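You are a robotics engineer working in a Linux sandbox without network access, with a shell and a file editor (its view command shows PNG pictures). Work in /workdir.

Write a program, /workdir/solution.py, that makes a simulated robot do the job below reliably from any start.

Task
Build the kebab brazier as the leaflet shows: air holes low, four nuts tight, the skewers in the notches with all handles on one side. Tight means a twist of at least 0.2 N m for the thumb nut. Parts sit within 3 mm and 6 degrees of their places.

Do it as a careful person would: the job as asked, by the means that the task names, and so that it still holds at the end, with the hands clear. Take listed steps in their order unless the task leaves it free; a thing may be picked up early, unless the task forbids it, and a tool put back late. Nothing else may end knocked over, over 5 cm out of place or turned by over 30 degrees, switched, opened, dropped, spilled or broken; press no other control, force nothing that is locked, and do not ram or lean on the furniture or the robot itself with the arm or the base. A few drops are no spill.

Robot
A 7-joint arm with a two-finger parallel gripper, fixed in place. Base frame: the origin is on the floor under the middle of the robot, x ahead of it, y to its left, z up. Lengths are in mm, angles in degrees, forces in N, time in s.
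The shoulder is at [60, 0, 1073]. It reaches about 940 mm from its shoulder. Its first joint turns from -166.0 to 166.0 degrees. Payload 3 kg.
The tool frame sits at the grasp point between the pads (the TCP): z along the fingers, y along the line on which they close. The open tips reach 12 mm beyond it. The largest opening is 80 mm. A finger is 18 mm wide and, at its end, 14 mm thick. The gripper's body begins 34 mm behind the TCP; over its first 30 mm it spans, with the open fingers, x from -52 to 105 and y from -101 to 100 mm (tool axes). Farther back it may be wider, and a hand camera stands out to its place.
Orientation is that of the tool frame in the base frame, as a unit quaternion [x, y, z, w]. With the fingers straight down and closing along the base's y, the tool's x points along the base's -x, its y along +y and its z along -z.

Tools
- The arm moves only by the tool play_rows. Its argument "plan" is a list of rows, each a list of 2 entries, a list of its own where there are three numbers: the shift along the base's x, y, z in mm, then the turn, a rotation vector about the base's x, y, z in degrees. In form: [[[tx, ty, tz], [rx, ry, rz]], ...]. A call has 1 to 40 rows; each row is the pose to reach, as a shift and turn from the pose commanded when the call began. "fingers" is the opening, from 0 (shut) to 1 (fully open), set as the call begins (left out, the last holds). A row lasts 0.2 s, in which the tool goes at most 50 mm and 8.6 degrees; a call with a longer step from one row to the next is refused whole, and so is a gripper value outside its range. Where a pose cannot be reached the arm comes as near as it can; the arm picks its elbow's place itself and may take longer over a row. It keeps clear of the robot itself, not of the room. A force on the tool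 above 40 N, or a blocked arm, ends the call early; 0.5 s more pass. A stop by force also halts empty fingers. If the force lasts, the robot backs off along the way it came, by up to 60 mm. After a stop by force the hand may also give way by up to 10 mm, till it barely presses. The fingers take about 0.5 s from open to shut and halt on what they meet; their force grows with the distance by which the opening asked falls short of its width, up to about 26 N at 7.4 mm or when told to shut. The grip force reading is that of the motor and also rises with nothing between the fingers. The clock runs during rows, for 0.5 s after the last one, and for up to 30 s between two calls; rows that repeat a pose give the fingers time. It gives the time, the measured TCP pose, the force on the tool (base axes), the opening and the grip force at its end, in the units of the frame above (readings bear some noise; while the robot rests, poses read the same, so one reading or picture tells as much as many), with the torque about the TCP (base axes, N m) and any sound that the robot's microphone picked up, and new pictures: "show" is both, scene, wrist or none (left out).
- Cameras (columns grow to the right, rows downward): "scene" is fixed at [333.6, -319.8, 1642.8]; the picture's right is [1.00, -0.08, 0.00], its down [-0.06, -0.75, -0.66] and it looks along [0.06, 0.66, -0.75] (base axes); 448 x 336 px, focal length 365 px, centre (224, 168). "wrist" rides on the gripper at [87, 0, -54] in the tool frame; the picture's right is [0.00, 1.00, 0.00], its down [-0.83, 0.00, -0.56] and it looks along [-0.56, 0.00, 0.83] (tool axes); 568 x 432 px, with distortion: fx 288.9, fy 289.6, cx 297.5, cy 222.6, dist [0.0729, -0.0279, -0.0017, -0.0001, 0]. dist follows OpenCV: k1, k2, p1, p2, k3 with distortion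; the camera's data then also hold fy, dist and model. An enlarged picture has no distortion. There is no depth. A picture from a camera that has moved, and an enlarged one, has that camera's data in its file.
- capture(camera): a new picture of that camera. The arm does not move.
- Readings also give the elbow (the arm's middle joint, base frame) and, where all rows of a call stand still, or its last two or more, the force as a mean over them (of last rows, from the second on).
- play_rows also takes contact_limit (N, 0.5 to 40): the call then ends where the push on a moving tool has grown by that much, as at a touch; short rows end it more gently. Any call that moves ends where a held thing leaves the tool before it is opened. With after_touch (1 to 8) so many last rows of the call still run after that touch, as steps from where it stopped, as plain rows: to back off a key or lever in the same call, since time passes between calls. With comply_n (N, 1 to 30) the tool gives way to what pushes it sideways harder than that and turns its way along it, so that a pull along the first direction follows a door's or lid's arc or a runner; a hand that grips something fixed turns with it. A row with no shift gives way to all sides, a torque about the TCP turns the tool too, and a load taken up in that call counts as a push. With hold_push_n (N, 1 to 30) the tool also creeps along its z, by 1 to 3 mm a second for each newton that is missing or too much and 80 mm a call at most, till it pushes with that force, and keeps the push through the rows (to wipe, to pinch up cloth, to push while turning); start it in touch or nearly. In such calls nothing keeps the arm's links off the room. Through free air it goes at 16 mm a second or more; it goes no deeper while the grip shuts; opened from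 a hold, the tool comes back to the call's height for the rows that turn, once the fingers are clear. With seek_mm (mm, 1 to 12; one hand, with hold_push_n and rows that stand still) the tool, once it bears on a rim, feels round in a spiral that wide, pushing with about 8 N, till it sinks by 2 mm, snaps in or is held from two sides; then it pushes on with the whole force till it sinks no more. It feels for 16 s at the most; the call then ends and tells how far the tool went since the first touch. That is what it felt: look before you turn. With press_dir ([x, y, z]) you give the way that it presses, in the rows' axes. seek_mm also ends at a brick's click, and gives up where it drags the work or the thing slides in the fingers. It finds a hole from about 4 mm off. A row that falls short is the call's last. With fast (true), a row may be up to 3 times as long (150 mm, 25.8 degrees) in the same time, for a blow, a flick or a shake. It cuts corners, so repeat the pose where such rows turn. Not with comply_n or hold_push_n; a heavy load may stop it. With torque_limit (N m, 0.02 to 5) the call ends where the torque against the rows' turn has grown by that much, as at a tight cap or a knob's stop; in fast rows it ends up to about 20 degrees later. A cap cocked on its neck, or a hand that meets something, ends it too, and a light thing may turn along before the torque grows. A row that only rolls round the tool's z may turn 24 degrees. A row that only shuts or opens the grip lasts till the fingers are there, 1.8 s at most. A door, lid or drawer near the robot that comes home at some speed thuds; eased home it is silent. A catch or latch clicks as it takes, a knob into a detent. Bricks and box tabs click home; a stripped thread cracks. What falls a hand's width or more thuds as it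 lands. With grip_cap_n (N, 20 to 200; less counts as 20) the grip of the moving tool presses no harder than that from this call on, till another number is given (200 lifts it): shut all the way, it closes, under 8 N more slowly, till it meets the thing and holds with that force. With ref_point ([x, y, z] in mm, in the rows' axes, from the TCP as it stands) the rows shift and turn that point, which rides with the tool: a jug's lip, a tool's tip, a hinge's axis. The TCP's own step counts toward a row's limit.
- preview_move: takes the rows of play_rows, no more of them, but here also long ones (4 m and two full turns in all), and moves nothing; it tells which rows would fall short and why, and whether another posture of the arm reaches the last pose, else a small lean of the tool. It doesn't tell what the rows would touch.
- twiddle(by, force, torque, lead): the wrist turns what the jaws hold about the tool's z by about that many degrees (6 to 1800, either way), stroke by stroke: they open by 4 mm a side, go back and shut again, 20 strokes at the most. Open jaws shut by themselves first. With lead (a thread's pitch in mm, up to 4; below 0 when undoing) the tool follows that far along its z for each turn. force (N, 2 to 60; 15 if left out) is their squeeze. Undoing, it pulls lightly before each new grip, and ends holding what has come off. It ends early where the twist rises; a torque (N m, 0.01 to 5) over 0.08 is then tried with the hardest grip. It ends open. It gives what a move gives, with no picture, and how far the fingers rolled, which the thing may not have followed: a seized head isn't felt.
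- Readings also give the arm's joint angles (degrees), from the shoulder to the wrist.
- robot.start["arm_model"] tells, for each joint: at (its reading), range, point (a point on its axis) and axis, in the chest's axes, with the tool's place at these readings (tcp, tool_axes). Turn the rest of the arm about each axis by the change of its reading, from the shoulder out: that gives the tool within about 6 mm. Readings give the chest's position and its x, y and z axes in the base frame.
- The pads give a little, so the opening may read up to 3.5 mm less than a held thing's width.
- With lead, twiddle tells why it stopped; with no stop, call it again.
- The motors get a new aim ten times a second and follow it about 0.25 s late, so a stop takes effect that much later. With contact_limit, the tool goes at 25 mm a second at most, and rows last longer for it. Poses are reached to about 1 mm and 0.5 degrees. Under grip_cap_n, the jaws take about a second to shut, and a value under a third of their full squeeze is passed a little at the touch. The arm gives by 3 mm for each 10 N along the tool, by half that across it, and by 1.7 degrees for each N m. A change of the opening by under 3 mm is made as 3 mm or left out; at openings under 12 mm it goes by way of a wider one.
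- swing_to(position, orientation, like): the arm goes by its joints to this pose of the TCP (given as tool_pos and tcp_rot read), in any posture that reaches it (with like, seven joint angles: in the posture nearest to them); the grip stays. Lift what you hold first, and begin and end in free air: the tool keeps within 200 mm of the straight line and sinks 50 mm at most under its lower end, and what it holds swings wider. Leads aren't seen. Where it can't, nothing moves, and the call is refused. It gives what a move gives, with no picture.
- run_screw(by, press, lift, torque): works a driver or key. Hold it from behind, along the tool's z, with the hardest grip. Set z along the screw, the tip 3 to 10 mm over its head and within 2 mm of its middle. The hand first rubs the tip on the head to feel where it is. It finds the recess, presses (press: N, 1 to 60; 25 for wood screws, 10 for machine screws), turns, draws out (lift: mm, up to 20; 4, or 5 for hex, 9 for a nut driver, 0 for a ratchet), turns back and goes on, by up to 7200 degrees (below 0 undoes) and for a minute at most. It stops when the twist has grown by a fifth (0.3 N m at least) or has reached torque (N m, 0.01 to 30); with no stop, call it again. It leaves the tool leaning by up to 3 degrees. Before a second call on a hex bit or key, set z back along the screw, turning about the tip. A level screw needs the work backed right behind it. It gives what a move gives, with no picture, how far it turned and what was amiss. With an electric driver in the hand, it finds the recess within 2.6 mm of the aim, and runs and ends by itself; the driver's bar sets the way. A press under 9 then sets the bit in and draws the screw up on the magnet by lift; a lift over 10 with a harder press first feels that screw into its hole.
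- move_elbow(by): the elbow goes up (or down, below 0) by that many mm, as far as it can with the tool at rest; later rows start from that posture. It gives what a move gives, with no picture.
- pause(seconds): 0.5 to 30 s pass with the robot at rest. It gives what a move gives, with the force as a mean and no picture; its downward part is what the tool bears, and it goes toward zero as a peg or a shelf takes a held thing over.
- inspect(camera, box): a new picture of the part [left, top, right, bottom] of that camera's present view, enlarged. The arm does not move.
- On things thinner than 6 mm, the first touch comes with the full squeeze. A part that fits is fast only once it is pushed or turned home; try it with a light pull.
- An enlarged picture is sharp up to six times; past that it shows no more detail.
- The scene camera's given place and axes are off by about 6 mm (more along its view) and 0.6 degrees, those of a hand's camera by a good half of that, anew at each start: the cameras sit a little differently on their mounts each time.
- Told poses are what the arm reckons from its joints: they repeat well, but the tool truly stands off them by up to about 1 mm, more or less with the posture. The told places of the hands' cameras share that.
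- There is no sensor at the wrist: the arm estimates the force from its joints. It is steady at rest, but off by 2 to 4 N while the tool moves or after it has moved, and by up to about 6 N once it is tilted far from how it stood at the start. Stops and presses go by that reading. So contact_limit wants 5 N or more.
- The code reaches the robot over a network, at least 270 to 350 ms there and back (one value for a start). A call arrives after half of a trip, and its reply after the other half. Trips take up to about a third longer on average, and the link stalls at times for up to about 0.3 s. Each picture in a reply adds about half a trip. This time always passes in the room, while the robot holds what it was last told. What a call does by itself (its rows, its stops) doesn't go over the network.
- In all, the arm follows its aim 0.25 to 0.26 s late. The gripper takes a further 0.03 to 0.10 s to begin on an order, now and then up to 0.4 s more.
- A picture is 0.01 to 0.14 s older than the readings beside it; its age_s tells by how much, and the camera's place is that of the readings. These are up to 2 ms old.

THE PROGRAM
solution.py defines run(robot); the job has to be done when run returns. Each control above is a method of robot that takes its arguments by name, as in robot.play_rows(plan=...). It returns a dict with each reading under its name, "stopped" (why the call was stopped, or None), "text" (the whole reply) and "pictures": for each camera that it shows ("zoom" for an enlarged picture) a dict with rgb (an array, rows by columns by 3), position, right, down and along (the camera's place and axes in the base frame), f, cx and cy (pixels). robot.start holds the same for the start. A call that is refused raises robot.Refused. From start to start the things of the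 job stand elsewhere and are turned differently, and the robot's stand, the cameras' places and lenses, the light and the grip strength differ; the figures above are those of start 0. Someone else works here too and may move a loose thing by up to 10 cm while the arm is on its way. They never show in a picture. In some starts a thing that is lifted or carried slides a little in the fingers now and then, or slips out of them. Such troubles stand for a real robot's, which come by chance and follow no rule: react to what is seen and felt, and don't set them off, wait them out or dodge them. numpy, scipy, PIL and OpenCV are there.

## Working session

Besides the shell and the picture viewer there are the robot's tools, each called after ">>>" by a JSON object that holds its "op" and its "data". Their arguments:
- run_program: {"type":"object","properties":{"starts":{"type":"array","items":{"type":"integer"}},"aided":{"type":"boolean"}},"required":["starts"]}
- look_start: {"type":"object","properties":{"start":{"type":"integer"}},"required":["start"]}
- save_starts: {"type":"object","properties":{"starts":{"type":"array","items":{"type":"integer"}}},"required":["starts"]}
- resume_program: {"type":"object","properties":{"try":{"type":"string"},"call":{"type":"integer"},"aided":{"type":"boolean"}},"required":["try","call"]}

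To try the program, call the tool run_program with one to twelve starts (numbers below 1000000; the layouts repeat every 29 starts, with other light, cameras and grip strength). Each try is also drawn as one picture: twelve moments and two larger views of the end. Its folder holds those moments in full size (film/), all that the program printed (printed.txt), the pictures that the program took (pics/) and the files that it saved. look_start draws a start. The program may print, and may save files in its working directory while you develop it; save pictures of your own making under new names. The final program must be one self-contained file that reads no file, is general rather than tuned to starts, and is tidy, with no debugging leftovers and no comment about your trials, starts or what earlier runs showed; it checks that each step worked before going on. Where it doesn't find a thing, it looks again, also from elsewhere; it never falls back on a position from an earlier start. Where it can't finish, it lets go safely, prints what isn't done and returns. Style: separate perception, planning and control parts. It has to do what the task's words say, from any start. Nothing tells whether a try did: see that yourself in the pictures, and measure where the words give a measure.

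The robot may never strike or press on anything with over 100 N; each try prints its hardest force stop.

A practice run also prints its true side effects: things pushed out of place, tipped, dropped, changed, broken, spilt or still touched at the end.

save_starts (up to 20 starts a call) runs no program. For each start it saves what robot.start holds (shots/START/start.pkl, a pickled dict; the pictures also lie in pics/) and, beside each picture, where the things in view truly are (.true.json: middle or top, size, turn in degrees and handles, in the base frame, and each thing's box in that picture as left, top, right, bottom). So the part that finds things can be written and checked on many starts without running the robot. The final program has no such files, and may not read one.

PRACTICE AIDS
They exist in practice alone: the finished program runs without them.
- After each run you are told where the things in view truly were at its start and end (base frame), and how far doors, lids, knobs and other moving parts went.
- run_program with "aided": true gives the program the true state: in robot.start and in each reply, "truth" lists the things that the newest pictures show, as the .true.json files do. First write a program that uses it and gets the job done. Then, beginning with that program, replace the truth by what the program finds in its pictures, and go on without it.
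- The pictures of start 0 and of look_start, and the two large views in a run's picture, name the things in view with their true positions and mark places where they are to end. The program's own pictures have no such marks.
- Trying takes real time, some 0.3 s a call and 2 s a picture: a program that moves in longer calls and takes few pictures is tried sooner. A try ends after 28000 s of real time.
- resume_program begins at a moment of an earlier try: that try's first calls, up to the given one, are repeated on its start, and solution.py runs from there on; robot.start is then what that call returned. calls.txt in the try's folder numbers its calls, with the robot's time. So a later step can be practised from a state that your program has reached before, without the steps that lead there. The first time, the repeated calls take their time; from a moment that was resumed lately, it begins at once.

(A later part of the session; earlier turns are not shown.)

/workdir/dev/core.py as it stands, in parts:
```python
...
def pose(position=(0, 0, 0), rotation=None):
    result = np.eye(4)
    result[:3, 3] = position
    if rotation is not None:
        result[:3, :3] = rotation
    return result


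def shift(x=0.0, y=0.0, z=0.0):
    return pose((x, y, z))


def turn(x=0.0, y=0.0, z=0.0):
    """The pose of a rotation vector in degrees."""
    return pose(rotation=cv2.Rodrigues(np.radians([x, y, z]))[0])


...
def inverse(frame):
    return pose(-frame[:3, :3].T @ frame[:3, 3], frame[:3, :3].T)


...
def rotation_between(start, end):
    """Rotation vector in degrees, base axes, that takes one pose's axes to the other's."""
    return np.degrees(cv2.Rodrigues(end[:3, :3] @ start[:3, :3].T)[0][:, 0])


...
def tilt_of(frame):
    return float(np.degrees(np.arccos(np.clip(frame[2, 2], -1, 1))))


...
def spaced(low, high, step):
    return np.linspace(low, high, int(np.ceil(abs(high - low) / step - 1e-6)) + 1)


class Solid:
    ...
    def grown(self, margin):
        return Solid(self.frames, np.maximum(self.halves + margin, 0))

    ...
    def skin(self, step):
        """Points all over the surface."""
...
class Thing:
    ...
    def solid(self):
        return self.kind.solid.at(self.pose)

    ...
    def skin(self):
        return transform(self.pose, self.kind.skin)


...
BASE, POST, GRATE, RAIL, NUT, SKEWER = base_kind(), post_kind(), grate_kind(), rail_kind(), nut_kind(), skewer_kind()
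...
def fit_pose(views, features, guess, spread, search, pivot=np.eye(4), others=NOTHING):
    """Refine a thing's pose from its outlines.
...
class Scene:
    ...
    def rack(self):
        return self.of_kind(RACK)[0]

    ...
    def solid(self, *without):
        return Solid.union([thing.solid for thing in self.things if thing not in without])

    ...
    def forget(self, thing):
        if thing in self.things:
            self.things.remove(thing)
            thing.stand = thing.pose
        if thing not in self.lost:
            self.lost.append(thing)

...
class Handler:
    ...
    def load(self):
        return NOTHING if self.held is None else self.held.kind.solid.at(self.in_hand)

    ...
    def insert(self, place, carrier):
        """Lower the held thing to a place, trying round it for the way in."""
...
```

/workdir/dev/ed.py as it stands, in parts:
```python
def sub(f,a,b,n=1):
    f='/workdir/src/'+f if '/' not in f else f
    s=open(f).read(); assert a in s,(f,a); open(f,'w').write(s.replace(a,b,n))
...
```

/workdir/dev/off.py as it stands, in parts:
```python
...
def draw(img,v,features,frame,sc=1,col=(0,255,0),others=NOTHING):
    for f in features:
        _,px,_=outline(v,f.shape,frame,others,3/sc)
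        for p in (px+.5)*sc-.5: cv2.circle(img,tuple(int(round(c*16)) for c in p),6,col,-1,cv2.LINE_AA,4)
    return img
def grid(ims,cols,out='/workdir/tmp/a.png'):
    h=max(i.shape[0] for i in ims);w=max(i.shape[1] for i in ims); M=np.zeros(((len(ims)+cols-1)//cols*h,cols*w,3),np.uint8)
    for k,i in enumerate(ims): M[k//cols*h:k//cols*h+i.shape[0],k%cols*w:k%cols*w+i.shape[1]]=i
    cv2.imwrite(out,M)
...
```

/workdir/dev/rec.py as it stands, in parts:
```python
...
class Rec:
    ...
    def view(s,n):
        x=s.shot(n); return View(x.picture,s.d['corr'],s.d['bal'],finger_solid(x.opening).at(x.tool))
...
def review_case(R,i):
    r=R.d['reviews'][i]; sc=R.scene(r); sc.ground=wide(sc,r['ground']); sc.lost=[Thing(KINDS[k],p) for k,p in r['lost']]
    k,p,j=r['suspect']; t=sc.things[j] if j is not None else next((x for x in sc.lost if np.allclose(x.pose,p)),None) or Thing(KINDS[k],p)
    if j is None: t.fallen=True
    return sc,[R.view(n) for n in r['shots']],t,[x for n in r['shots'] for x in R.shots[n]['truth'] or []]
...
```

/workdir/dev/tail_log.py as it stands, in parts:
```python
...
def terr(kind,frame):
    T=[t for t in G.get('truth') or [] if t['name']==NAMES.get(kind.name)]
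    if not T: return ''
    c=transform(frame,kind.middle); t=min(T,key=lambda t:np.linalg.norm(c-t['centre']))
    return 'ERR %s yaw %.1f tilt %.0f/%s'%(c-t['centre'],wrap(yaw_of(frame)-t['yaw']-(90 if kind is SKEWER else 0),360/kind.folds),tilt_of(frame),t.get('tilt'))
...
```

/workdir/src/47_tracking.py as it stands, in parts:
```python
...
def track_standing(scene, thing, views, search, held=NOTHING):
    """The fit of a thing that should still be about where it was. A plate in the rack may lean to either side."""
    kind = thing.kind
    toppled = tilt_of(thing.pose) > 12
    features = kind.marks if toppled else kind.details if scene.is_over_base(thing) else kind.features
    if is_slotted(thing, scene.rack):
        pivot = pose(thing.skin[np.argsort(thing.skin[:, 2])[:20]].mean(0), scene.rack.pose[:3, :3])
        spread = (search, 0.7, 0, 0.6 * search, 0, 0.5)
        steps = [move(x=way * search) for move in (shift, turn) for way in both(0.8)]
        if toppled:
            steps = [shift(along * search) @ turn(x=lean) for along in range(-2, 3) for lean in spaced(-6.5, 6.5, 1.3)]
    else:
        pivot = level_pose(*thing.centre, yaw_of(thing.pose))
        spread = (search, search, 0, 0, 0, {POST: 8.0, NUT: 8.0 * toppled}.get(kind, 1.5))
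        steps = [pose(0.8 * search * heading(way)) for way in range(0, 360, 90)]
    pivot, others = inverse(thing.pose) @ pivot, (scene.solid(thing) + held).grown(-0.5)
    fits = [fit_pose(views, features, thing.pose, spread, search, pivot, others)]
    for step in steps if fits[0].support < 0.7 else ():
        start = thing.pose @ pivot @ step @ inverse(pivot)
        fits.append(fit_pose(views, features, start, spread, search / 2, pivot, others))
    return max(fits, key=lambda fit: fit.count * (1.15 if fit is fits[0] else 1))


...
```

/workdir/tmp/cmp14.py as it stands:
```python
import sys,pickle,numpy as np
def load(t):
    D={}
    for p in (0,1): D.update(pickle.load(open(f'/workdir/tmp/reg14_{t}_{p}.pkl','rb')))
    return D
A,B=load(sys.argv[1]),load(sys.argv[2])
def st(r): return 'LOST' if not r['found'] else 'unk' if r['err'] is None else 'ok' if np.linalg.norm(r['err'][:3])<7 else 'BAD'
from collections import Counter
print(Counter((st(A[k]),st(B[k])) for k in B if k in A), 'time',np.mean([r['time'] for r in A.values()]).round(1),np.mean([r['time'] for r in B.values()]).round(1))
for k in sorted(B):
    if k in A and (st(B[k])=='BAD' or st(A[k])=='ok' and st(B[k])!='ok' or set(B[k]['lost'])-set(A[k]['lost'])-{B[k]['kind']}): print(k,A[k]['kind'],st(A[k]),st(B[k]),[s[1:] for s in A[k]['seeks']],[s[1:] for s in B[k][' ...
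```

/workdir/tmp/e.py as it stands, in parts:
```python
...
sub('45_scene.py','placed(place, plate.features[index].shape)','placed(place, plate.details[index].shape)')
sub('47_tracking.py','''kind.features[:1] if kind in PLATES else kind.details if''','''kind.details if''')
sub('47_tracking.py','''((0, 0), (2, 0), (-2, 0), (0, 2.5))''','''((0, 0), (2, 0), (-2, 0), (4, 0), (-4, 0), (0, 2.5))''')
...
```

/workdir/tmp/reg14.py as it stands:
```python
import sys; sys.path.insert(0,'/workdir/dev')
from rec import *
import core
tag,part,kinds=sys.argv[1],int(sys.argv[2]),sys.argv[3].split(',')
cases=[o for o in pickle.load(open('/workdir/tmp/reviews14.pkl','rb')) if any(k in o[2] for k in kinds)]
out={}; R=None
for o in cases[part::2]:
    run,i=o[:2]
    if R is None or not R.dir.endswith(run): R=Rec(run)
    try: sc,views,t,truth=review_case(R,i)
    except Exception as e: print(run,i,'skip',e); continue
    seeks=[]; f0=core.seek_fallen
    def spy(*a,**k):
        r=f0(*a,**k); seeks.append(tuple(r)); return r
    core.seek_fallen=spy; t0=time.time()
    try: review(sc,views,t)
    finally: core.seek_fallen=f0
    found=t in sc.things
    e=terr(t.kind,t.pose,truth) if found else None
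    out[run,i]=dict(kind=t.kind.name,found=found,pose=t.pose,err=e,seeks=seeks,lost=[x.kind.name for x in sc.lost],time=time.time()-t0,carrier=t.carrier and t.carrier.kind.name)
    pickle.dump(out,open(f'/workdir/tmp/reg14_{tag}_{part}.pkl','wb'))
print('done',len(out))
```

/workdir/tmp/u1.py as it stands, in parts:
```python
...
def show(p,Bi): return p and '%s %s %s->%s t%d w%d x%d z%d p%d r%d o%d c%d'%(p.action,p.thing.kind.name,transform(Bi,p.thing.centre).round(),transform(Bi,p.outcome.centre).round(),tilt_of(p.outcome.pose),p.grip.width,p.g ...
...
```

```bash
cd /workdir; pkill -f reg14.py; cat > tmp/e14.py <<'E'
import sys; sys.path.insert(0,'/workdir/dev')
from rec import *
np.set_printoptions(suppress=True,precision=1)
for run,i in (('052_start207',1),('044_start129',1),('044_start129',2)):
    R=Rec(run); sc,views,t,truth=review_case(R,i); sc.forget(t); kind=t.kind
    pivot=inverse(t.pose)@pose(t.skin[np.argsort(t.skin[:,2])[:20]].mean(0),sc.rack.pose[:3,:3]); others=sc.solid(t).grown(-0.5)
    print(run,i)
    for search in (3,6,12,20):
        row=[]; t0=time.time()
        for lean in range(-8,9,2):
            f=fit_pose(views,kind.marks,t.pose@pivot@turn(x=lean)@inverse(pivot),(6,0.7,0,3.6,0,0.5),search,pivot,others)
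            row.append('%.2f'%f.support)
        print(' ',search,*row,'%.1fs'%(time.time()-t0))
    fs=[fit_pose(views,kind.marks,t.pose@pivot@shift(a)@turn(x=lean)@inverse(pivot),(6,0.7,0,3.6,0,0.5),12,pivot,others) for a in (0,-10,10) for lean in (-6,-3,0,3,6)]
    f=max(fs,key=lambda f:f.count); d=inverse(t.pose@pivot)@f.pose@pivot; print('  best',f[1:],d[:3,3],rotation_between(np.eye(4),d),terr(kind,f.pose,truth))
    g=fit_pose(views,kind.marks,f.pose,(3,2,2,3,2,2),3,pivot,others); d=inverse(t.pose@pivot)@g.pose@pivot; print('  free',g[1:],d[:3,3],rotation_between(np.eye(4),d),terr(kind,g.pose,truth))
E
python3 tmp/e14.py
```

```text
052_start207 1
  3 0.47 0.49 0.26 0.23 0.18 0.19 0.24 0.19 0.23 0.6s
  6 0.51 0.51 0.26 0.22 0.19 0.19 0.23 0.18 0.24 0.7s
  12 0.74 0.74 0.30 0.23 0.20 0.20 0.24 0.20 0.27 0.9s
  20 0.74 0.74 0.52 0.23 0.21 0.21 0.22 0.20 0.26 1.2s
  best (438, 590) [ 0.  -0.5  0. ] [-7.1 -0.  -0.1] [ 0.4  0.7  0.3 -0.2]
  free (435, 591) [ 0.  -0.7  0.2] [-7.2 -0.  -0.1] [ 0.3  0.6  0.4 -0.2]
044_start129 1
  3 0.30 0.34 0.27 0.23 0.31 0.72 0.31 0.26 0.25 0.5s
  6 0.30 0.35 0.28 0.24 0.39 0.71 0.30 0.27 0.25 0.7s
  12 0.30 0.35 0.27 0.25 0.71 0.72 0.72 0.27 0.24 0.9s
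  20 0.31 0.36 0.36 0.24 0.71 0.72 0.72 0.28 0.23 1.1s
  best (374, 523) [ 0.5 -0.5 -0. ] [ 1.7 -0.   0.1] [-0.6 -0.3  0.1 -0.1]
  free (380, 522) [ 0.6 -0.5 -0.1] [ 1.7 -0.   0.1] [-0.6 -0.3  0.1 -1. ]
044_start129 2
  3 0.25 0.30 0.26 0.25 0.24 0.25 0.21 0.26 0.22 0.5s
  6 0.24 0.31 0.28 0.23 0.24 0.26 0.21 0.25 0.22 0.7s
  12 0.26 0.27 0.27 0.22 0.27 0.28 0.25 0.25 0.21 0.9s
  20 0.28 0.28 0.28 0.22 0.49 0.27 0.23 0.25 0.21 1.1s
  best (359, 494) [-10.9  -0.1   0. ] [-0.   0.  -0.2] [-0.8  0.   0.2  1.7]
  free (365, 495) [-10.8  -0.   -0.1] [-0.  -0.  -0.3] [-0.8  0.   0.1 48.6]
```

```bash
cd /workdir; python3 - <<'E'
import sys; sys.path.insert(0,'dev')
from ed import *
sub('47_tracking.py','''        if toppled:
            steps = [shift(along * search) @ turn(x=lean) for along in range(-2, 3) for lean in spaced(-6.5, 6.5, 1.3)]
''','''        if toppled:
            steps, reach = [shift(x) @ turn(x=lean) for x in (0, -10, 10) for lean in range(-14, 15, 2)], 16
''')
sub('47_tracking.py','''    toppled = tilt_of(thing.pose) > 12
''','''    toppled, reach = tilt_of(thing.pose) > 12, search / 2
''')
sub('47_tracking.py','''spread, search / 2, pivot, others))''','''spread, reach, pivot, others))''')
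E
python3 dev/build.py dev/tail_log.py; sed -n 12,38p src/47_tracking.py; python3 tmp/r2.py 052_start207:1 044_start129:1,2; rm -f tmp/o3; export OMP_NUM_THREADS=1 OPENBLAS_NUM_THREADS=1; nohup bash -c "python3 tmp/reg14.py v1 0 plate > tmp/o1 2>&1 & python3 tmp/reg14.py v1 1 plate > tmp/o2 2>&1; wait; python3 tmp/cmp14.py base v1 > tmp/o3" > /dev/null 2>&1 &
```

```text
built 2935 lines

def track_standing(scene, thing, views, search, held=NOTHING):
    """The fit of a thing that should still be about where it was. A plate in the rack may lean to either side."""
    kind = thing.kind
    toppled, reach = tilt_of(thing.pose) > 12, search / 2
    features = kind.marks if toppled else kind.details if scene.is_over_base(thing) else kind.features
    if is_slotted(thing, scene.rack):
        pivot = pose(thing.skin[np.argsort(thing.skin[:, 2])[:20]].mean(0), scene.rack.pose[:3, :3])
        spread = (search, 0.7, 0, 0.6 * search, 0, 0.5)
        steps = [move(x=way * search) for move in (shift, turn) for way in both(0.8)]
        if toppled:
            steps, reach = [shift(x) @ turn(x=lean) for x in (0, -10, 10) for lean in range(-14, 15, 2)], 16
    else:
        pivot = level_pose(*thing.centre, yaw_of(thing.pose))
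        spread = (search, search, 0, 0, 0, {POST: 8.0, NUT: 8.0 * toppled}.get(kind, 1.5))
        steps = [pose(0.8 * search * heading(way)) for way in range(0, 360, 90)]
    pivot, others = inverse(thing.pose) @ pivot, (scene.solid(thing) + held).grown(-0.5)
    fits = [fit_pose(views, features, thing.pose, spread, search, pivot, others)]
    for step in steps if fits[0].support < 0.7 else ():
        start = thing.pose @ pivot @ step @ inverse(pivot)
        fits.append(fit_pose(views, features, start, spread, reach, pivot, others))
    return max(fits, key=lambda fit: fit.count * (1.15 if fit is fits[0] else 1))


def end_support(scene, thing, view):
    """The share of a thing's crosswise edges that show. Its sides look the same wherever it has slid along them."""
    found = []
052_start207 1 long plate 20s lost [] | long plate rack t90 [ 0.5  0.7  0.3 -0.3]
044_start129 1 long plate 20s lost [] | long plate rack t90 [-0.6 -0.3  0.1 -0.3]
044_start129 2 long plate 20s lost [] | long plate rack t90 [-0.8  0.   0.2  1.7]
```

```bash
cd /workdir; cat src/60_planner.py | sed -n 1,523p
```

```text
# ----------------------------------------------------------------------------
# Planning: which thing to take, how, and by what way
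# ----------------------------------------------------------------------------

Hold = namedtuple("Hold", "frame tool opening cost")
Plan = namedtuple("Plan", "action thing grip pick place outcome cost")
SEAT, PARK, TURN, TOW, DRAG, TIGHTEN = "seat", "park", "turn", "tow", "drag", "tighten"
APPROACH = 40.0


def first(options):
    return next(filter(None, options), None)


def backed(tool, length):
    """Where the hand comes from on its way to a grip: from above, or along its fingers if it leans far over."""
    back = UP if lean_of(tool) < 47 else -tool[:3, 2]
    return pose(length * unit(back - (back @ tool[:3, 1]) * tool[:3, 1])) @ tool


def is_under(lower, upper):
    return np.linalg.norm((upper - lower)[:2, 3]) < 2


def swept(plan, *holds):
    """The room that the hand and the thing take up at some holds of a plan."""
    load = plan.thing.kind.solid.at(inverse(plan.grip.tool))
    return Solid.union((HAND_BODY + finger_solid(hold.opening) + load).at(backed(hold.tool, length))
                       for hold in holds for length in (0, APPROACH))


class Obstacles:
    """The table and the things on it."""

    HORIZON = 15.0

    def __init__(self, scene, *without):
        self.clouds = [np.ascontiguousarray(thing.skin.T) for thing in scene.things if thing not in without]
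        self.lows = np.array([cloud.min(1) for cloud in self.clouds]) - self.HORIZON
        self.highs = np.array([cloud.max(1) for cloud in self.clouds]) + self.HORIZON
        self.table = scene.table

    def gap(self, solid, with_table=True):
        corners = np.vstack(solid.corners())
        low, high = corners.min(0), corners.max(0)
        gaps = [self.HORIZON, low[2] - self.table if with_table else np.inf]
        for index in np.flatnonzero(np.all((self.lows < high) & (self.highs > low), axis=1)):
            cloud = self.clouds[index]
            near = np.all((cloud > low[:, None] - self.HORIZON) & (cloud < high[:, None] + self.HORIZON), axis=0)
            gaps.append(solid.gap(cloud[:, near]))
        return min(gaps)


class TableMap:
    """How far each spot lies from the nearest thing, and how far within the ground that is known to be table."""

    CELL = 4.0

    def __init__(self, scene, *without):
        self.table = scene.table
        self.origin = scene.ground.min(0) - 10 * self.CELL
        inside = np.zeros(((scene.ground.max(0) - self.origin) / self.CELL + 10).astype(int)[::-1], np.uint8)
        cv2.fillConvexPoly(inside, np.int32(self.cells(scene.ground)), 1)
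        free = np.ones_like(inside)
        taken = np.int32(self.cells(np.hstack(Obstacles(scene, *without).clouds).T))
        taken = taken[np.all((taken >= 0) & (taken < inside.shape[::-1]), axis=1)]
        free[taken[:, 1], taken[:, 0]] = 0
        self.rooms = cv2.distanceTransform(free, cv2.DIST_L2, 3) * self.CELL * inside
        self.depths = cv2.distanceTransform(inside, cv2.DIST_L2, 3) * self.CELL

    def cells(self, points):
        return (points[..., :2] - self.origin) / self.CELL

    def room(self, points):
        return sample(self.rooms, self.cells(points))

    def depth(self, points):
        return sample(self.depths, self.cells(points))

    def free_spots(self, stride):
        spots = np.argwhere(self.rooms[::stride, ::stride] > 15)[:, ::-1] * stride * self.CELL + self.origin
        return np.c_[spots, np.full(len(spots), self.table)]


class Planner:
    CRUISE = 135.0
    HANDLING = 6.0
    AWKWARD = 20.0
    TOW_LIMIT = 40.0
    LEANS = (0, 2.5, -2.5, 5, -5, 7.5, -7.5)
    PICK_SLACKS = (20.0, 15.0, 10.0)
    RELEASE_SLACKS = (13.0, 9.0)

    def __init__(self, kinematics, scene):
        self.kinematics = kinematics
        self.scene = scene

    def aloft(self, tool, load=NOTHING):
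        """The pose straight over another in which hand and load clear all that stands on the table."""
        solid = (HAND_BODY + finger_solid(40) + load).at(tool)
        return shift(z=self.scene.table + max(self.CRUISE, self.scene.top + 15) - lowest(solid)) @ tool

    def is_handy(self, tool):
        """Whether a pose is worth trying at all."""
        return (lean_of(tool) < 92 and roll_of(tool) < 42 and self.kinematics.slack(tool) > 0
                and lowest(HAND_BODY.at(tool)) > self.scene.table + 3)

    def strain(self, tool):
        """How near a pose takes the arm to its limits; None if beyond them."""
        joints = self.kinematics.solve(tool)
        if joints is None:
            return None
        return (3 * ramp(self.kinematics.leeway(joints), 3 * Kinematics.JOINT_MARGIN, 0).sum() + abs(joints[2]) / 15
                + 5 * ramp(self.kinematics.slack(tool), 15, 0))

    def try_hold(self, kind, frame, grip, obstacles, slacks):
        """The hand on a thing that lies at a pose, if it gets there and away again."""
        tool = frame @ grip.tool
        if not self.is_handy(tool):
            return None
        ready = backed(tool, APPROACH)
        body = obstacles.gap(Solid.union(HAND_BODY.at(each) for each in (tool, backed(tool, 25), shift(z=60) @ ready)))
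        if body < 3:
            return None
        way = [tool, backed(tool, 25), shift(z=30) @ ready]
        gaps = {slack: obstacles.gap(Solid.union(finger_solid(grip.width + slack).at(each) for each in way))
                for slack in slacks}
        slack = max(slacks, key=lambda each: min(gaps[each], each / 2) + each / 100)
        if gaps[slack] < 0.5 - grip.sink:
            return None
        load = kind.solid.at(inverse(grip.tool))
        tops = [self.aloft(each, load) for each in ([tool] if is_under(tool, ready) else [tool, ready])]
        body = min(body, *(obstacles.gap(HAND_BODY.at(top)) for top in tops))
        strains = [self.strain(each) for each in [tool] + tops] if body >= 3 else [None]
        if None in strains:
            return None
        cost = (max(strains) + 12 * ramp(body, 11, 3) ** 2 + 12 * ramp(gaps[slack], 4.5, 0.5) ** 2
                + 6 * ramp(lean_of(tool), 47, 90) + roll_of(tool) / 10)
        return Hold(frame, tool, grip.width + slack, cost)

    def hold(self, kind, frame, grip, obstacles, slacks, leans=(0,)):
        """The best hold on any of a thing's twins; a plate may lean a little in its slot."""
        best = None
        for lean, twin in product(leans, kind.twins(frame)):
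            leaning = twin @ turn(x=lean)
            if (best is None or best.cost > max(abs(lean), 0.5)) and (not lean or tilt_of(leaning) < 7.5):
                hold = self.try_hold(kind, leaning, grip, obstacles, slacks)
                if hold is not None and (best is None or hold.cost + abs(lean) < best.cost):
                    best = hold._replace(cost=hold.cost + abs(lean))
        return best

    def pick(self, thing, grip, obstacles):
        """The best hold on a thing as it lies. The jaws square up a rail on its side, or a plate that is pinched."""
        frame, roll = thing.pose, np.degrees(np.arctan2(thing.pose[2, 1], thing.pose[2, 2]))
        squaring = turn(x=90 * np.sign(roll) - roll)
        if thing.kind is RAIL and abs(roll) > 90:
            frame = frame @ about((0, 7 * np.sign(roll), 3), squaring)
        elif grip.sink and abs(abs(roll) - 90) < 14:
            frame = frame @ about((0, 0, 60 * (abs(roll) > 90)), squaring)
        slotted = thing.carrier is not None and thing.carrier.kind is RACK and tilt_of(frame) < 12
        hold = self.hold(thing.kind, frame, grip, obstacles, self.PICK_SLACKS, self.LEANS if slotted else (0,))
        doubt = (8 * sum(grip is failed for failed in thing.failed_grips)
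                 + 30 * (thing.kind is SKEWER and thing.fallen and grip.width > 10))
        return hold and hold._replace(cost=hold.cost + doubt)

    def righting(self, plate):
        """Grips and holds on a leaning plate that stand it up about its lower edge as the jaws close."""
        roll = np.degrees(np.arctan2(plate.pose[2, 1], plate.pose[2, 2]))
        if plate.kind not in PLATES or not 12 < abs(roll) < 75:
            return []
        around, rest, picks = Obstacles(self.scene), Obstacles(self.scene, plate), []
        for grip, way in product(RIGHTING_GRIPS, (0, 12, 24, 34)):
            frame = plate.pose @ turn(x=-np.clip(roll, -way, way))
            slack = min(2 * plate.kind.size[2] * np.sin(np.radians(way)) + 20, 76)
            hold = self.hold(plate.kind, frame, grip, around, [slack])
            closing = Solid.union(finger_solid(opening) for opening in spaced(0, slack, 13))
            if hold is not None and rest.gap(closing.at(hold.tool)) > 2:
                picks.append((grip, hold._replace(cost=hold.cost + way / 6)))
        return picks

    def direct(self, thing):
        """The best way to take a thing straight to a free seat, or None."""
        around, rest, best = Obstacles(self.scene), Obstacles(self.scene, thing), None
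        seats = self.free_seats(thing.kind, [other for other in self.scene.loose(thing.kind) if other is not thing])
        for grip in sorted(GRIPS[thing.kind], key=lambda each: each.cost):
            if best is not None and grip.cost + 2 >= best.cost:
                break
            pick = self.pick(thing, grip, around) if grip.exact else None
            for rank, seat in enumerate(seats if pick else ()):
                cost = grip.cost + pick.cost + 5 * rank
                if best is None or cost < best.cost:
                    place = self.hold(thing.kind, seat, grip, rest, self.RELEASE_SLACKS)
                    if place is not None and (best is None or cost + place.cost < best.cost):
                        outcome = Thing(thing.kind, place.frame, self.scene.base)
                        best = Plan(SEAT, thing, grip, pick, place, outcome, cost + place.cost)
        return best

    def free_seats(self, kind, waiting=()):
        """The seats that are still empty, those farthest from the waiting things first."""
        return sorted(self.scene.vacant(kind),
                      key=lambda seat: -min((distance(seat, thing.pose) for thing in waiting), default=0))

    def slack_nuts(self):
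        return [nut for nut in self.scene.of_kind(NUT) if nut.carrier is self.scene.base and not nut.tight]

    def is_open(self, step):
        return bool(self.scene.vacant(step) or step is NUT and self.slack_nuts())

    def first_open(self, last):
        """The first step up to another that is not done, or None."""
        return first(step for step in STEPS[:STEPS.index(last) + 1] if self.is_open(step))

    def next_move(self, step):
        """The next thing to do toward a step, or None if the arm can get at none of its things."""
        begun = len(self.scene.vacant(step)) < len(SEATS[step])
        loose = self.scene.loose(step)
        return (first(map(self.tightening, self.slack_nuts())) or self.tidying(step)
                or not begun and (self.clearing(step) or self.towing(step)) or self.seating(step)
                or first(map(self.aside, loose)) or self.towing(step)
                or first(self.unblocking(thing, last_resort=False) or self.dragging(thing) for thing in loose)
                or first(map(self.unblocking, loose)))

    def seating(self, step):
        """What to put in next: an easy thing, and one near the base before the work is in its way."""
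        return min(filter(None, map(self.direct, self.scene.loose(step))), default=None,
                   key=lambda plan: plan.cost + 50 * self.is_covered(plan.thing)
                   + distance(plan.thing.pose, self.scene.base.pose) / 25)

    def tightening(self, nut):
        hold = self.hold(NUT, nut.pose, GRIPS[NUT][0], Obstacles(self.scene, nut), self.RELEASE_SLACKS)
        return hold and Plan(TIGHTEN, nut, GRIPS[NUT][0], hold, hold, nut, hold.cost)

    def tidying(self, step):
        """A way to take up what has fallen: a thing of this step, or any that lies on the work."""
        def taking(thing):
            return thing.kind is step and self.direct(thing) or self.aside(thing)

        inside = [thing for thing in self.scene.loose(*STEPS) if self.scene.is_over_base(thing)]
        return (first(map(taking, inside)) or first(map(self.unblocking, inside))
                or first(taking(thing) for thing in self.scene.loose(step) if thing.fallen and thing not in inside))

    def unblocking(self, thing, last_resort=True):
        """A way to set aside what keeps the hand from a thing; for a plate, as a last resort, the seated ones too."""
        near = [other for other in self.scene.of_kind(*STEPS)
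                if other is not thing and other.solid.gap(thing.skin.T) < 110]
        loose = [other for other in near if other.carrier is not self.scene.base]
        choices = [[other] for other in loose] + [loose] * (len(loose) > 1)
        if last_resort and thing.kind in PLATES:
            walls = [other for other in near if other not in loose and other.kind in PLATES]
            choices += [loose + [wall] for wall in walls] + [loose + walls] * (len(walls) > 1)
        for gone in choices:
            planner = self.supposing(gone)
            freed = planner.direct(thing) or planner.aside(thing) or last_resort and planner.dragging(thing)
            rooms = [swept(freed, freed.pick, freed.place), swept(freed, freed.pick)] if freed else []
            plan = first(self.aside(other, keep_clear=room) for room in rooms for other in gone
                         if room.gap(other.skin.T) < 6)
            if plan is not None:
                return plan
        return None

    def presses(self, thing):
        """Grips and holds with the tips of the shut fingers on a thing's middle."""
        around, picks = Obstacles(self.scene), []
        for yaw, pitch in product(range(0, 360, 20), (0, 15, -15, 30, -30, 42)):
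            tool = downward(thing.centre + 70 * UP, yaw, pitch)
            tool = pose(tool[:3, 3] - transform(tool, (-9 * np.sign(pitch), 0, 12))) @ tool
            for _ in range(8):
                tool = shift(z=1 - finger_solid(0).at(tool).gap(thing.skin.T)) @ tool
            grip = Grip(inverse(thing.pose) @ tool, 0, abs(pitch) / 5, False, 2.5)
            picks.append((grip, self.try_hold(thing.kind, thing.pose, grip, around, [0])))
        return sorted(((grip, pick) for grip, pick in picks if pick), key=lambda entry: entry[0].cost + entry[1].cost)

    def drags(self, thing):
        """The ways to slide a thing with the fingertips onto open table where the hand can take it, the short first."""
        chart, rest, picks = TableMap(self.scene, thing), Obstacles(self.scene, thing), self.presses(thing)
        lying = laid_down(self.scene, thing.kind, thing.pose)
        footprint, gliding = spread_out(transform(lying, thing.kind.skin), 30), thing.solid.at(shift(z=5))
        leeway = min(rest.gap(gliding, with_table=False) - 1, 2)
        for length, way in product((25, 45, 70, 100, 140, 190, 250), range(0, 360, 15)) if picks else ():
< truncated lines 280-285 >
....fallen = True
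            onward = self.supposing([thing], [outcome]).prospect(outcome)
            for grip, pick in picks if onward < np.inf else ():
                holds = (self.try_hold(thing.kind, pull @ thing.pose, grip, rest, [0]) for pull in pulls[::-2])
                place = next(holds)
                if place and all(holds):
                    yield Plan(DRAG, thing, grip, pick, place, outcome, grip.cost + pick.cost + onward + length / 10)
                    break

    def dragging(self, thing):
        return min(islice(self.drags(thing), 8), default=None, key=lambda plan: plan.cost)

    def supposing(self, gone=(), added=()):
        return Planner(self.kinematics, self.scene.supposing(gone, added))

    def at_step(self, kind):
        """A planner for the time when the steps before one are done."""
        earlier = STEPS[:STEPS.index(kind)]
        return self.supposing(self.scene.loose(*earlier), [Thing(each, seat, self.scene.base) for each in earlier
                                                           for seat in self.free_seats(each)])

    def outlook(self, thing):
        """What it will cost to take a thing straight to its seat, as the last of its step."""
        others = [other for other in self.scene.loose(thing.kind) if other is not thing]
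        seats = self.free_seats(thing.kind, [thing])[:len(others)]
        seated = [Thing(thing.kind, seat, self.scene.base) for seat in seats]
        plan = self.at_step(thing.kind).supposing(others, seated).direct(thing)
        return np.inf if plan is None else plan.cost

    def prospect(self, thing, rank=np.inf):
        """The same, with halts below a rank on the way if need be."""
        cost = self.outlook(thing)
        plan = self.aside(thing, rank) if cost == np.inf and (thing.fallen or thing.carrier is None) else None
        return cost if plan is None else plan.cost + self.HANDLING

    def clearing(self, step):
        """A way to set aside a thing that the work of a step would hem in, or None."""
        later = STEPS[STEPS.index(step) + 1:]
        for thing in self.scene.loose(*later):
            if thing.carrier is None and self.scene.base.solid.gap(thing.skin.T) < 130:
                cost = self.outlook(thing)
                now = self.aside(thing) if cost > self.AWKWARD else None
                if now is not None and now.cost + self.HANDLING < cost:
                    then = self.at_step(later[0]).aside(thing)
                    if then is None or then.cost > now.cost + 4:
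                        return now
        return None

    def berths(self, thing, stance, count=14):
        """Some free spots on the table for a thing in a stance, the roomiest first."""
        chart = TableMap(self.scene, thing)
        spots = chart.free_spots(3)
        away = np.linalg.norm((spots - self.scene.base.centre)[:, :2], axis=1)
        radii = np.linalg.norm((spots - self.kinematics.shoulder)[:, :2], axis=1)
        appeal = (40 * ramp(away, 120, 240) - np.maximum(np.abs(radii - 590) - 110, 0)
                  - 50 * ramp(chart.depth(spots), 70, 0))
        footprint = spread_out(transform(stance, thing.kind.skin), 30)
        yaws = np.arange(0, 360 / min(thing.kind.folds, 4) if tilt_of(stance) < 1 else 360, 22.5)
        rooms = np.array([chart.room(spots[:, None] + transform(turn(z=yaw), footprint)).min(1) for yaw in yaws])
        worth = np.where(rooms > 14, np.minimum(rooms, 60) + appeal, -np.inf)
        for _ in range(count):
            way, spot = np.unravel_index(worth.argmax(), worth.shape)
            if np.isinf(worth[way, spot]):
                return
            yield level_pose(*spots[spot], yaws[way])
            alike, near = np.abs(wrap(yaws - yaws[way])) < 50, np.linalg.norm(spots - spots[spot], axis=1) < 50
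            worth[np.ix_(alike, near)] = -np.inf

    def sites(self, thing, stop, crowded=False):
        """The spots for a halt, the most promising first. In a crowded rack a plate may stand out over an end."""
        if stop.site is TABLE:
            return self.berths(thing, stop.release)
        if stop.site is WALLS:
            walls = [each for each in self.scene.riders(self.scene.base) if each.kind in PLATES]
            bearers = [self.scene.base] + walls
            spots = [level_pose(0, y, FLOOR + 60, yaw) for y, yaw in product((0, 12, -12), (0, 180)) if len(walls) == 4]
        else:
            room = (RACK.size[0] - np.ptp(transform(stop.release, thing.kind.skin)[:, 0])) / 2 - 5
            xs = [*(spaced(-room, room, 45) if room > 5 else [0]), *both(RACK.size[0] / 2 - 18) * crowded]
            bearers = [self.scene.rack]
            spots = [level_pose(x, SLOT_PITCH * slot, SLOT_FLOOR, yaw)
                     for x, slot, yaw in product(xs, (-1, 0, 1), (0, 180))]
        others = Obstacles(self.scene, thing, *bearers)
        spots = [spot for spot in (bearers[0].pose @ spot for spot in spots)
                 if others.gap(thing.kind.solid.at(spot @ stop.release), with_table=False) > 6]
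        return sorted(spots, key=lambda spot: self.kinematics.radius(spot[:3, 3]))

    def aside(self, thing, rank=np.inf, keep_clear=NOTHING):
        """A way to set a thing down, turned over if need be, that brings it nearer to its seat; or None."""
        around = Obstacles(self.scene)
        picks = [(grip, self.pick(thing, grip, around)) for grip in GRIPS[thing.kind]] + self.righting(thing)
        picks = sorted(((grip, pick) for grip, pick in picks if pick), key=lambda entry: entry[0].cost + entry[1].cost)
        return first(self.halting(thing, picks, stop, keep_clear)
                     for stop in HALTS[thing.kind] if picks and stop.rank < rank)

    def halting(self, thing, picks, stop, keep_clear):
        """The best way to one kind of halt with one of some picks, or None."""
        kind, rest, best = thing.kind, Obstacles(self.scene, thing), None
        plain = stop is HALTS[kind][0] and stop.site is TABLE
        for spot in self.sites(thing, stop, keep_clear is not NOTHING and not stop.rank):
            if keep_clear.gap(transform(spot @ stop.rest, kind.skin).T) < 8:
                continue
            usable = [(grip, pick) for grip, pick in picks
                      if any(self.is_handy(twin @ grip.tool) for twin in kind.twins(spot @ stop.release))][:24]
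            places = [(grip, pick, self.hold(kind, spot @ stop.release, grip, rest, self.RELEASE_SLACKS))
                      for grip, pick in usable]
            ways = [(grip.cost + pick.cost + place.cost, grip, pick, place) for grip, pick, place in places if place]
            cost, grip, pick, place = min(ways, default=(np.inf, None, None, None), key=lambda way: way[0])
            if cost < (np.inf if best is None else best.cost):
                outcome = Thing(kind, place.frame if plain else spot @ stop.rest,
                                self.scene.rack if stop.site is SLOT else None)
                outcome.fallen = not plain
                onward = self.supposing([thing], [outcome]).prospect(outcome, stop.rank)
                if cost + onward < (np.inf if best is None else best.cost):
                    best = Plan(PARK if plain else TURN, thing, grip, pick, place, outcome, cost + onward)
                    if cost + onward < usable[0][0].cost + usable[0][1].cost + (6 if plain else 20 + 30 * stop.rank):
                        break
        return best

    def refuges(self, thing, tool):
        """Where a thing can be set down that is held with the tool at a pose on it, and the carrier there."""
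        kind, rack, obstacles = thing.kind, self.scene.rack, Obstacles(self.scene)
        grip = min(GRIPS[kind], key=lambda each: distance(each.tool, tool) + angle(each.tool, tool))._replace(tool=tool)
        was = Thing(kind, thing.stand)
        if is_slotted(was, rack):
            homes = [(rack.pose @ in_slot(kind, inverse(rack.pose) @ was.pose), SLOT)]
        else:
            homes = [] if self.scene.is_over_base(was) else [(was.pose, TABLE)]
        halts = ((spot @ stop.release, stop.site) for stop in HALTS[kind] for spot in self.sites(thing, stop))
        for frame, site in chain(homes, halts):
            leans = self.LEANS[:5] if site is SLOT else (0,)
            hold = self.hold(kind, frame, grip, obstacles, self.RELEASE_SLACKS, leans)
            if hold is not None:
                yield hold, rack if site is SLOT else None

    def towing(self, step):
        """A way to draw the rack nearer by one of its plates, if it stands too far or in the way; or None."""
        rack = self.scene.rack
        plates = [plate for plate in self.scene.riders(rack) if tilt_of(plate.pose) < 12]
        wanted = [thing for thing in self.scene.loose(step)
                  if rack.solid.gap(thing.skin.T) < 100 and self.prospect(thing) > (25 if thing in plates else 60)]
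        if not wanted:
            return None
        limit = self.TOW_LIMIT - distance(rack.pose, rack.home)
        inward = -rack.pose[:3, 1] * np.sign(rack.pose[:3, 1] @ (rack.centre - self.kinematics.shoulder))
        around, rest = Obstacles(self.scene), Obstacles(self.scene, rack, *plates)
        firm = Obstacles(self.scene, rack, *plates, *self.scene.loose(GRATE, RAIL))
        picks = [(plate, grip, self.pick(plate, grip, around)) for plate, grip in product(plates, TOW_GRIPS)]
        plans = []
        for length in np.arange(10, limit + 1, 5):
            pull = pose(inward * length)
            if firm.gap(rack.solid.at(pull), with_table=False) < 3:
                break
            moved = Thing(RACK, pull @ rack.pose)
            riders = {plate: Thing(plate.kind, pull @ plate.pose, moved) for plate in plates}
            planner = self.supposing([rack, *plates], [moved, *riders.values()])
            onward = max(planner.prospect(riders.get(thing, thing)) for thing in wanted)
            onward += length / 5 + 8 * (rest.gap(rack.solid.at(pull), with_table=False) < 3)
            for plate, grip, pick in picks if onward < np.inf else ():
                place = pick and self.try_hold(plate.kind, pull @ pick.frame, grip, rest, self.RELEASE_SLACKS)
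                if place:
                    lever = abs((plate.centre - rack.centre) @ rack.pose[:3, 0])
                    plans.append(Plan(TOW, plate, grip, pick, place, riders[plate],
                                      grip.cost + pick.cost + onward + lever / 3))
        return min(plans, default=None, key=lambda plan: plan.cost)

    def is_covered(self, thing):
        """Whether another thing lies over it."""
        over = Solid.union(thing.solid.grown(-2).at(shift(z=height)) for height in (12, 24, 36))
        return any(over.contains(other.skin).any() for other in self.scene.things
                   if other is not thing and other.kind not in (BASE, RACK, REST, LEAFLET)
                   and np.linalg.norm(other.centre - thing.centre) < 250)

    def route(self, joints, goal, load, opening):
        """The stops of a way through free air."""
        hand, obstacles = HAND_BODY + finger_solid(opening) + load, Obstacles(self.scene)
        start = self.kinematics.forward(joints)
        needed = min(10.0, obstacles.gap(hand.at(start)) - 2, obstacles.gap(hand.at(goal)) - 2)

        def is_free(stops):
            postures = [joints] + [self.kinematics.solve(stop) for stop in stops]
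            if any(posture is None for posture in postures):
                return False
            return all(obstacles.gap(hand.at(tool)) >= needed for before, after in zip(postures, postures[1:])
                       for tool in self.kinematics.way(before, after, 5))

        def drawn_in(tool, rise):
            inward = max(self.kinematics.radius(tool[:3, 3]) - 580, 0) * heading(self.kinematics.azimuth(tool[:3, 3]))
            return pose(rise * UP - inward) @ tool

        for stops in ([goal], [drawn_in(goal, 40), goal], [drawn_in(start, 40), goal],
                      *[[drawn_in(start, rise), drawn_in(goal, rise), goal] for rise in (40, 110, 190)]):
            if is_free(stops):
                return stops
        raise NoWay("there is no free way for the arm")

    def safe_line(self, start, end, width):
        """The corners of a line that keeps a load over bare table, well within its edges and off the other things."""
        chart = TableMap(self.scene)
        spots = np.vstack([end, start, chart.free_spots(12)])[:, :2]
        steps = spots[None] - spots[:, None]
        points = spots[:, None, None] + steps[:, :, None] * spaced(0.02, 0.98, 0.04)[:, None]
        radii = np.linalg.norm(points - self.kinematics.shoulder[:2], axis=-1)
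        risks = (1 + 6 * ramp(chart.depth(points), 80, 0) + 5 * ramp(chart.room(points) - width / 2, 35, 0)
                 + 8 * ramp(np.abs(radii - 560), 170, 230))
        onward = dijkstra(risks.mean(2) * np.linalg.norm(steps, axis=2) + 30, indices=0, return_predecessors=True)[1]
        line = [1]
        while line[-1]:
            line.append(onward[line[-1]])
        return spots[line]

    def low_way(self, joints, goal, load, opening):
        """Close-set poses that carry a load to a goal no higher than need be; None if there is no such way."""
        corners, last = np.vstack(load.corners()), self.kinematics.solve(goal)
        if last is None:
            return None
        middle, reach = corners.mean(0), np.linalg.norm(corners, axis=1).max()
        hand, obstacles = HAND_BODY + finger_solid(opening), Obstacles(self.scene)
        swaying = hand + load.grown(5 + reach / 16)
        start = self.kinematics.forward(joints)
        line = self.safe_line(transform(start, middle), transform(goal, middle), min(reach, 100))
        run = np.r_[0, np.cumsum(np.linalg.norm(np.diff(line, axis=0), axis=1))]
        way = []
        for share in spaced(0, 1, 1 / max(run[-1] / 20, np.abs(last - joints).max() / 4, 1)):
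            spot = np.array([*(np.interp(share * run[-1], run, column) for column in line.T), self.scene.table])
            tool = self.kinematics.forward(joints + share * (last - joints))
            tool = turn(z=self.kinematics.azimuth(spot) - self.kinematics.azimuth(transform(tool, middle))) @ tool
            tool = self.aloft(pose(spot - transform(tool, middle)) @ tool, load)
            if obstacles.gap((hand + load).at(tool)) < 8:
                return None
            while obstacles.gap(swaying.at(shift(z=-8) @ tool)) >= 12:
                tool = shift(z=-8) @ tool
            way.append(tool)
        heights = np.array([tool[2, 3] for tool in way])
        heights[[0, -1]] = np.maximum(heights[[0, -1]], (start[2, 3], goal[2, 3]))
        apart = np.abs(np.subtract.outer(*2 * [np.arange(len(way))]))
        eased = np.max(heights - 24 * np.maximum(apart - 1, 0), axis=1)
        way = [shift(z=height - tool[2, 3]) @ tool for tool, height in zip(way, eased)]
        return way if all(self.kinematics.solve(tool) is not None for tool in way[::3]) else None
```

```bash
cd /workdir; awk '$1>=500 && $1<=830' runs/052_start210/out.txt | cut -c1-170 | head -70
```

```text
 504   base #268 16/27 [ 0.3 -0.4  0. ]
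 506   held #270 223/333 [ 2.3 -0.2  0.5  0.5  0.8  0. ] ERR [-37.5  37.4  -1.5] yaw 0.0 tilt 1/0
 512   lower 6 gap 8.2 F [ 0.7  0.5 -3.6] o 5.8 stopped in row 5: the force on
 530   feel [-1.4, 2.2, 0.0] 
 547   feel [-1.5, 1.8, -0.1] 
 549   held #277 224/331 [ 0.1  0.1 -0.2  0.3  6.3  0. ] ERR [-35.9  36.   -5.8] yaw 0.1 tilt 6/6
 554   lower 6 gap 19.8 F [ 0.   0.3 -1.7] o 5.8 stopped in row 3: the force on
 558   STOP play_rows stopped in row 3: it sank and bears again, or is held from two sides; the commanded pose is now the measured one [480.8 414.9 846.7]
 558   feel [-0.7, 1.1, -11.4]  it sank and bears again, or is held from two sides; 
 576   feel [-1.5, 2.4, -0.2] 
 579   held #284 224/327 [ 3.9 -0.1 -0.6  0.1  1.3 -0. ] ERR [-34.5  32.6  -1.2] yaw -0.1 tilt 1/1
 584   lower 6 gap 17.0 F [-0.2  0.8 -2.3] o 5.8 stopped in row 4: the force on
 587   STOP play_rows stopped in row 3: it sank and bears again, or is held from two sides; the commanded pose is now the measured one [480.2 418.4 846.8]
 587   feel [0.4, 0.6, -8.9]  it sank and bears again, or is held from two sides; 
 605   feel [-1.9, 2.8, -0.2] 
 608   held #291 262/330 [ 6.8  0.2 -1.3 -0.1  1.8  0. ] ERR [-28.4  28.   -1.1] yaw 0.3 tilt 2/2
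 613   lower 6 gap 6.7 F [-0.1 -0.1 -2.1] o 5.8 stopped in row 5: the force on
 630   feel [-1.8, 1.6, -0.2] 
 633   held #297 267/308 [1.1 0.  0.4 0.2 6.2 0. ] ERR [-27.8  26.1  -4.3] yaw 0.3 tilt 6/6
 638   lower 6 gap 6.3 F [ 0.2  0.1 -1.8] o 5.8 stopped in row 5: the force on
 655   feel [-1.8, 1.3, -0.2] 
 658   held #303 257/297 [-0.3  0.   0.4  0.2  5.9 -0. ] ERR [-26.7  26.2  -4. ] yaw 0.4 tilt 6/6
 663   lower 6 gap 6.6 F [ 1.3  0.  -1.1] o 5.8 stopped in row 6: the force on
 681   feel [-1.1, 2.3, -0.1] 
 682 SETBACK #307 the rail does not go in [array([ 0.,  0., 50.])]
 682 PUTDOWN #307 rail
 684   held #309 282/335 [-0.6 -0.1  1.5  0.   6.5  0. ] ERR [-26.5  26.6  -4.5] yaw -0.3 tilt 6/6
 701   held #317 280/333 [-0.2  0.  -0.1 -0.3 -0.3  0. ] ERR [-27.6  25.3  -0.3] yaw -0.4 tilt 0/1
 707   lower 6 gap 0.3 F [ 0.9  0.  -1.9] o 5.8 stopped in row 6: the force on
 731 REVIEW #334 base
 731   base #334 583/842 [ 0.1 -0.4 -0. ]
 731   rack #334 1165/1295 [ 0.6  0.  -0.1]
 731   skewer rest #334 133/194 [-0.4 -0.1 -0. ]
 731   chk nut 92/117 [-0.  -0.1  0.   0. ] 
 731   chk nut 88/109 [0.1 0.2 0.  0. ] 
 731   chk skewer 249/302 [-0.1 -0.3  0.  -0.1] ERR [ 0.   0.2 -0.1] yaw 0.6 tilt 0/0
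 756 REVIEW #346 rail
 756   seek rail 735/920
 756   chk rail 380/490 [-0.2  0.4  0.  -0.1] ERR [-27.6  24.8  -0.6] yaw -0.6 tilt 0/0
 756   chk rail 0/0 [0. 0. 0. 0.] ERR [-79.2 -78.3  -0.6] yaw 0.0 tilt 0/0
 756   chk rail 483/492 [-0.1  0.   0.  -0. ] ERR [-0.1 -0.4 -0.6] yaw -0.5 tilt 0/0
 756   FOUND rail [-319. -235.    9.] tilt 0 None ERR [-0.1 -0.4 -0.6] yaw -0.5 tilt 0/0
 756 PLAN #346 seat rail [-319. -235.    0.] -> [  0. -55.  80.] w6 x0 p6 r0>p6 r0 t0 cost 2 open 26.0 19.0
 769   see #349 rail 142/152 [-0.1  0.   0.   0. ] ERR [-0.1 -0.3 -0.6] yaw -0.5 tilt 0/0
 771   see #351 rail 201/201 [-0.5  0.1  0.  -0. ] ERR [-0.5  0.  -0.6] yaw -0.5 tilt 0/0
 777   grasped 5.8
 786   base #359 21/34 [0.6 0.1 0. ]
 789   held #361 280/326 [ 0.7 -0.4  0.2  0.4  0.1  0.2] ERR [ 0.2 -0.3 -0.7] yaw 0.0 tilt 0/0
 794   lower 6 gap -0.4 F [-0.1  0.4 -1.7] o 5.8 stopped in row 7: the force on
 803   lower 8 gap 0.6 F [-0.5 -0.5  5.6] o 0.0 
 808   lower 8 gap 0.6 F [-0.6 -0.3  4.6] o 0.0 
 811   inspect ERR [ -0.2  -0.3 -29.6] yaw 0.0 tilt 0/0
 811   see #374 rail 110/208 [ 2.   0.   0.  -0.1] ERR [ 1.2 -1.7 -0.6] yaw -0.1 tilt 0/0
 811 PLAN #374 seat nut [ -77. -174.    0.] -> [115. -55.  86.] w26 x0 p0 r0>p0 r0 t0 cost 0 open 46.0 39.0
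 818   see #377 nut 31/37 [-0.7 -0.3  0.   0. ] 
 820   see #379 nut 49/53 [0.1 0.1 0.  0. ] 
 826   grasped 24.8
```

```bash
cd /workdir; for i in $(seq 56); do [ -s tmp/o3 ] && break; sleep 10; done; cat tmp/o1 tmp/o2 tmp/o3
```

```text
cat: tmp/o3: No such file or directory
```

```bash
cd /workdir; awk '$1>=470 && $1<=504' runs/052_start210/out.txt | cut -c1-170; ps aux | grep reg14 | head -3; python3 -c "
import pickle
for p in (0,1): print(len(pickle.load(open(f'/workdir/tmp/reg14_v1_{p}.pkl','rb'))))"
```

```text
 473   lower 8 gap 0.8 F [-0.5  0.7  4.1] o 0.0 
 478   lower 8 gap 0.6 F [-1.5 -0.9  4.9] o 0.0 
 480   inspect ERR [ -1.1   0.8 -29.6] yaw 0.0 tilt 0/0
 480   see #255 rail 182/221 [ 0.5  0.3  0.  -0. ] ERR [-0.6 -0.3 -0.6] yaw 0.0 tilt 0/0
 480 PLAN #255 seat rail [-356. -237.    0.] -> [  0. -55.  80.] w6 x0 p0 r0>p0 r0 t0 cost 1 open 26.0 19.0
 485   see #258 rail 134/141 [-0.1 -0.1  0.   0.1] ERR [ 0.6 -0.1 -0.6] yaw -0.4 tilt 0/0
 488   see #260 rail 191/191 [ 0.5 -0.   0.  -0. ] ERR [ 0.3  0.3 -0.6] yaw -0.4 tilt 0/0
 494   grasped 5.8
 504   base #268 16/27 [ 0.3 -0.4  0. ]
agent    15567  0.0  0.1   5260  4256 ?        S    16:40   0:00 bash -c python3 tmp/reg14.py v1 0 plate > tmp/o1 2>&1 & python3 tmp/reg14.py v1 1 plate > tmp/o2 2>&1; wait; python3 tmp/cmp14.py base v1 > tmp/o3
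60
71
```

```bash
cd /workdir; cat > tmp/e15.py <<'E'
import sys; sys.path.insert(0,'/workdir/dev')
from rec import *
R=Rec('052_start210'); ims=[]
for n in (260,270,351,361):
    v=R.view(n); e=[e for e in R.events if e['n']==n][-1]
    im=show(v,1,190); draw(im,v,RAIL.details if e['what']=='held' else RAIL.features,e['fit'][0]); ims.append(im)
grid(ims,2)
E
python3 tmp/e15.py
```

```text
(no output)
```

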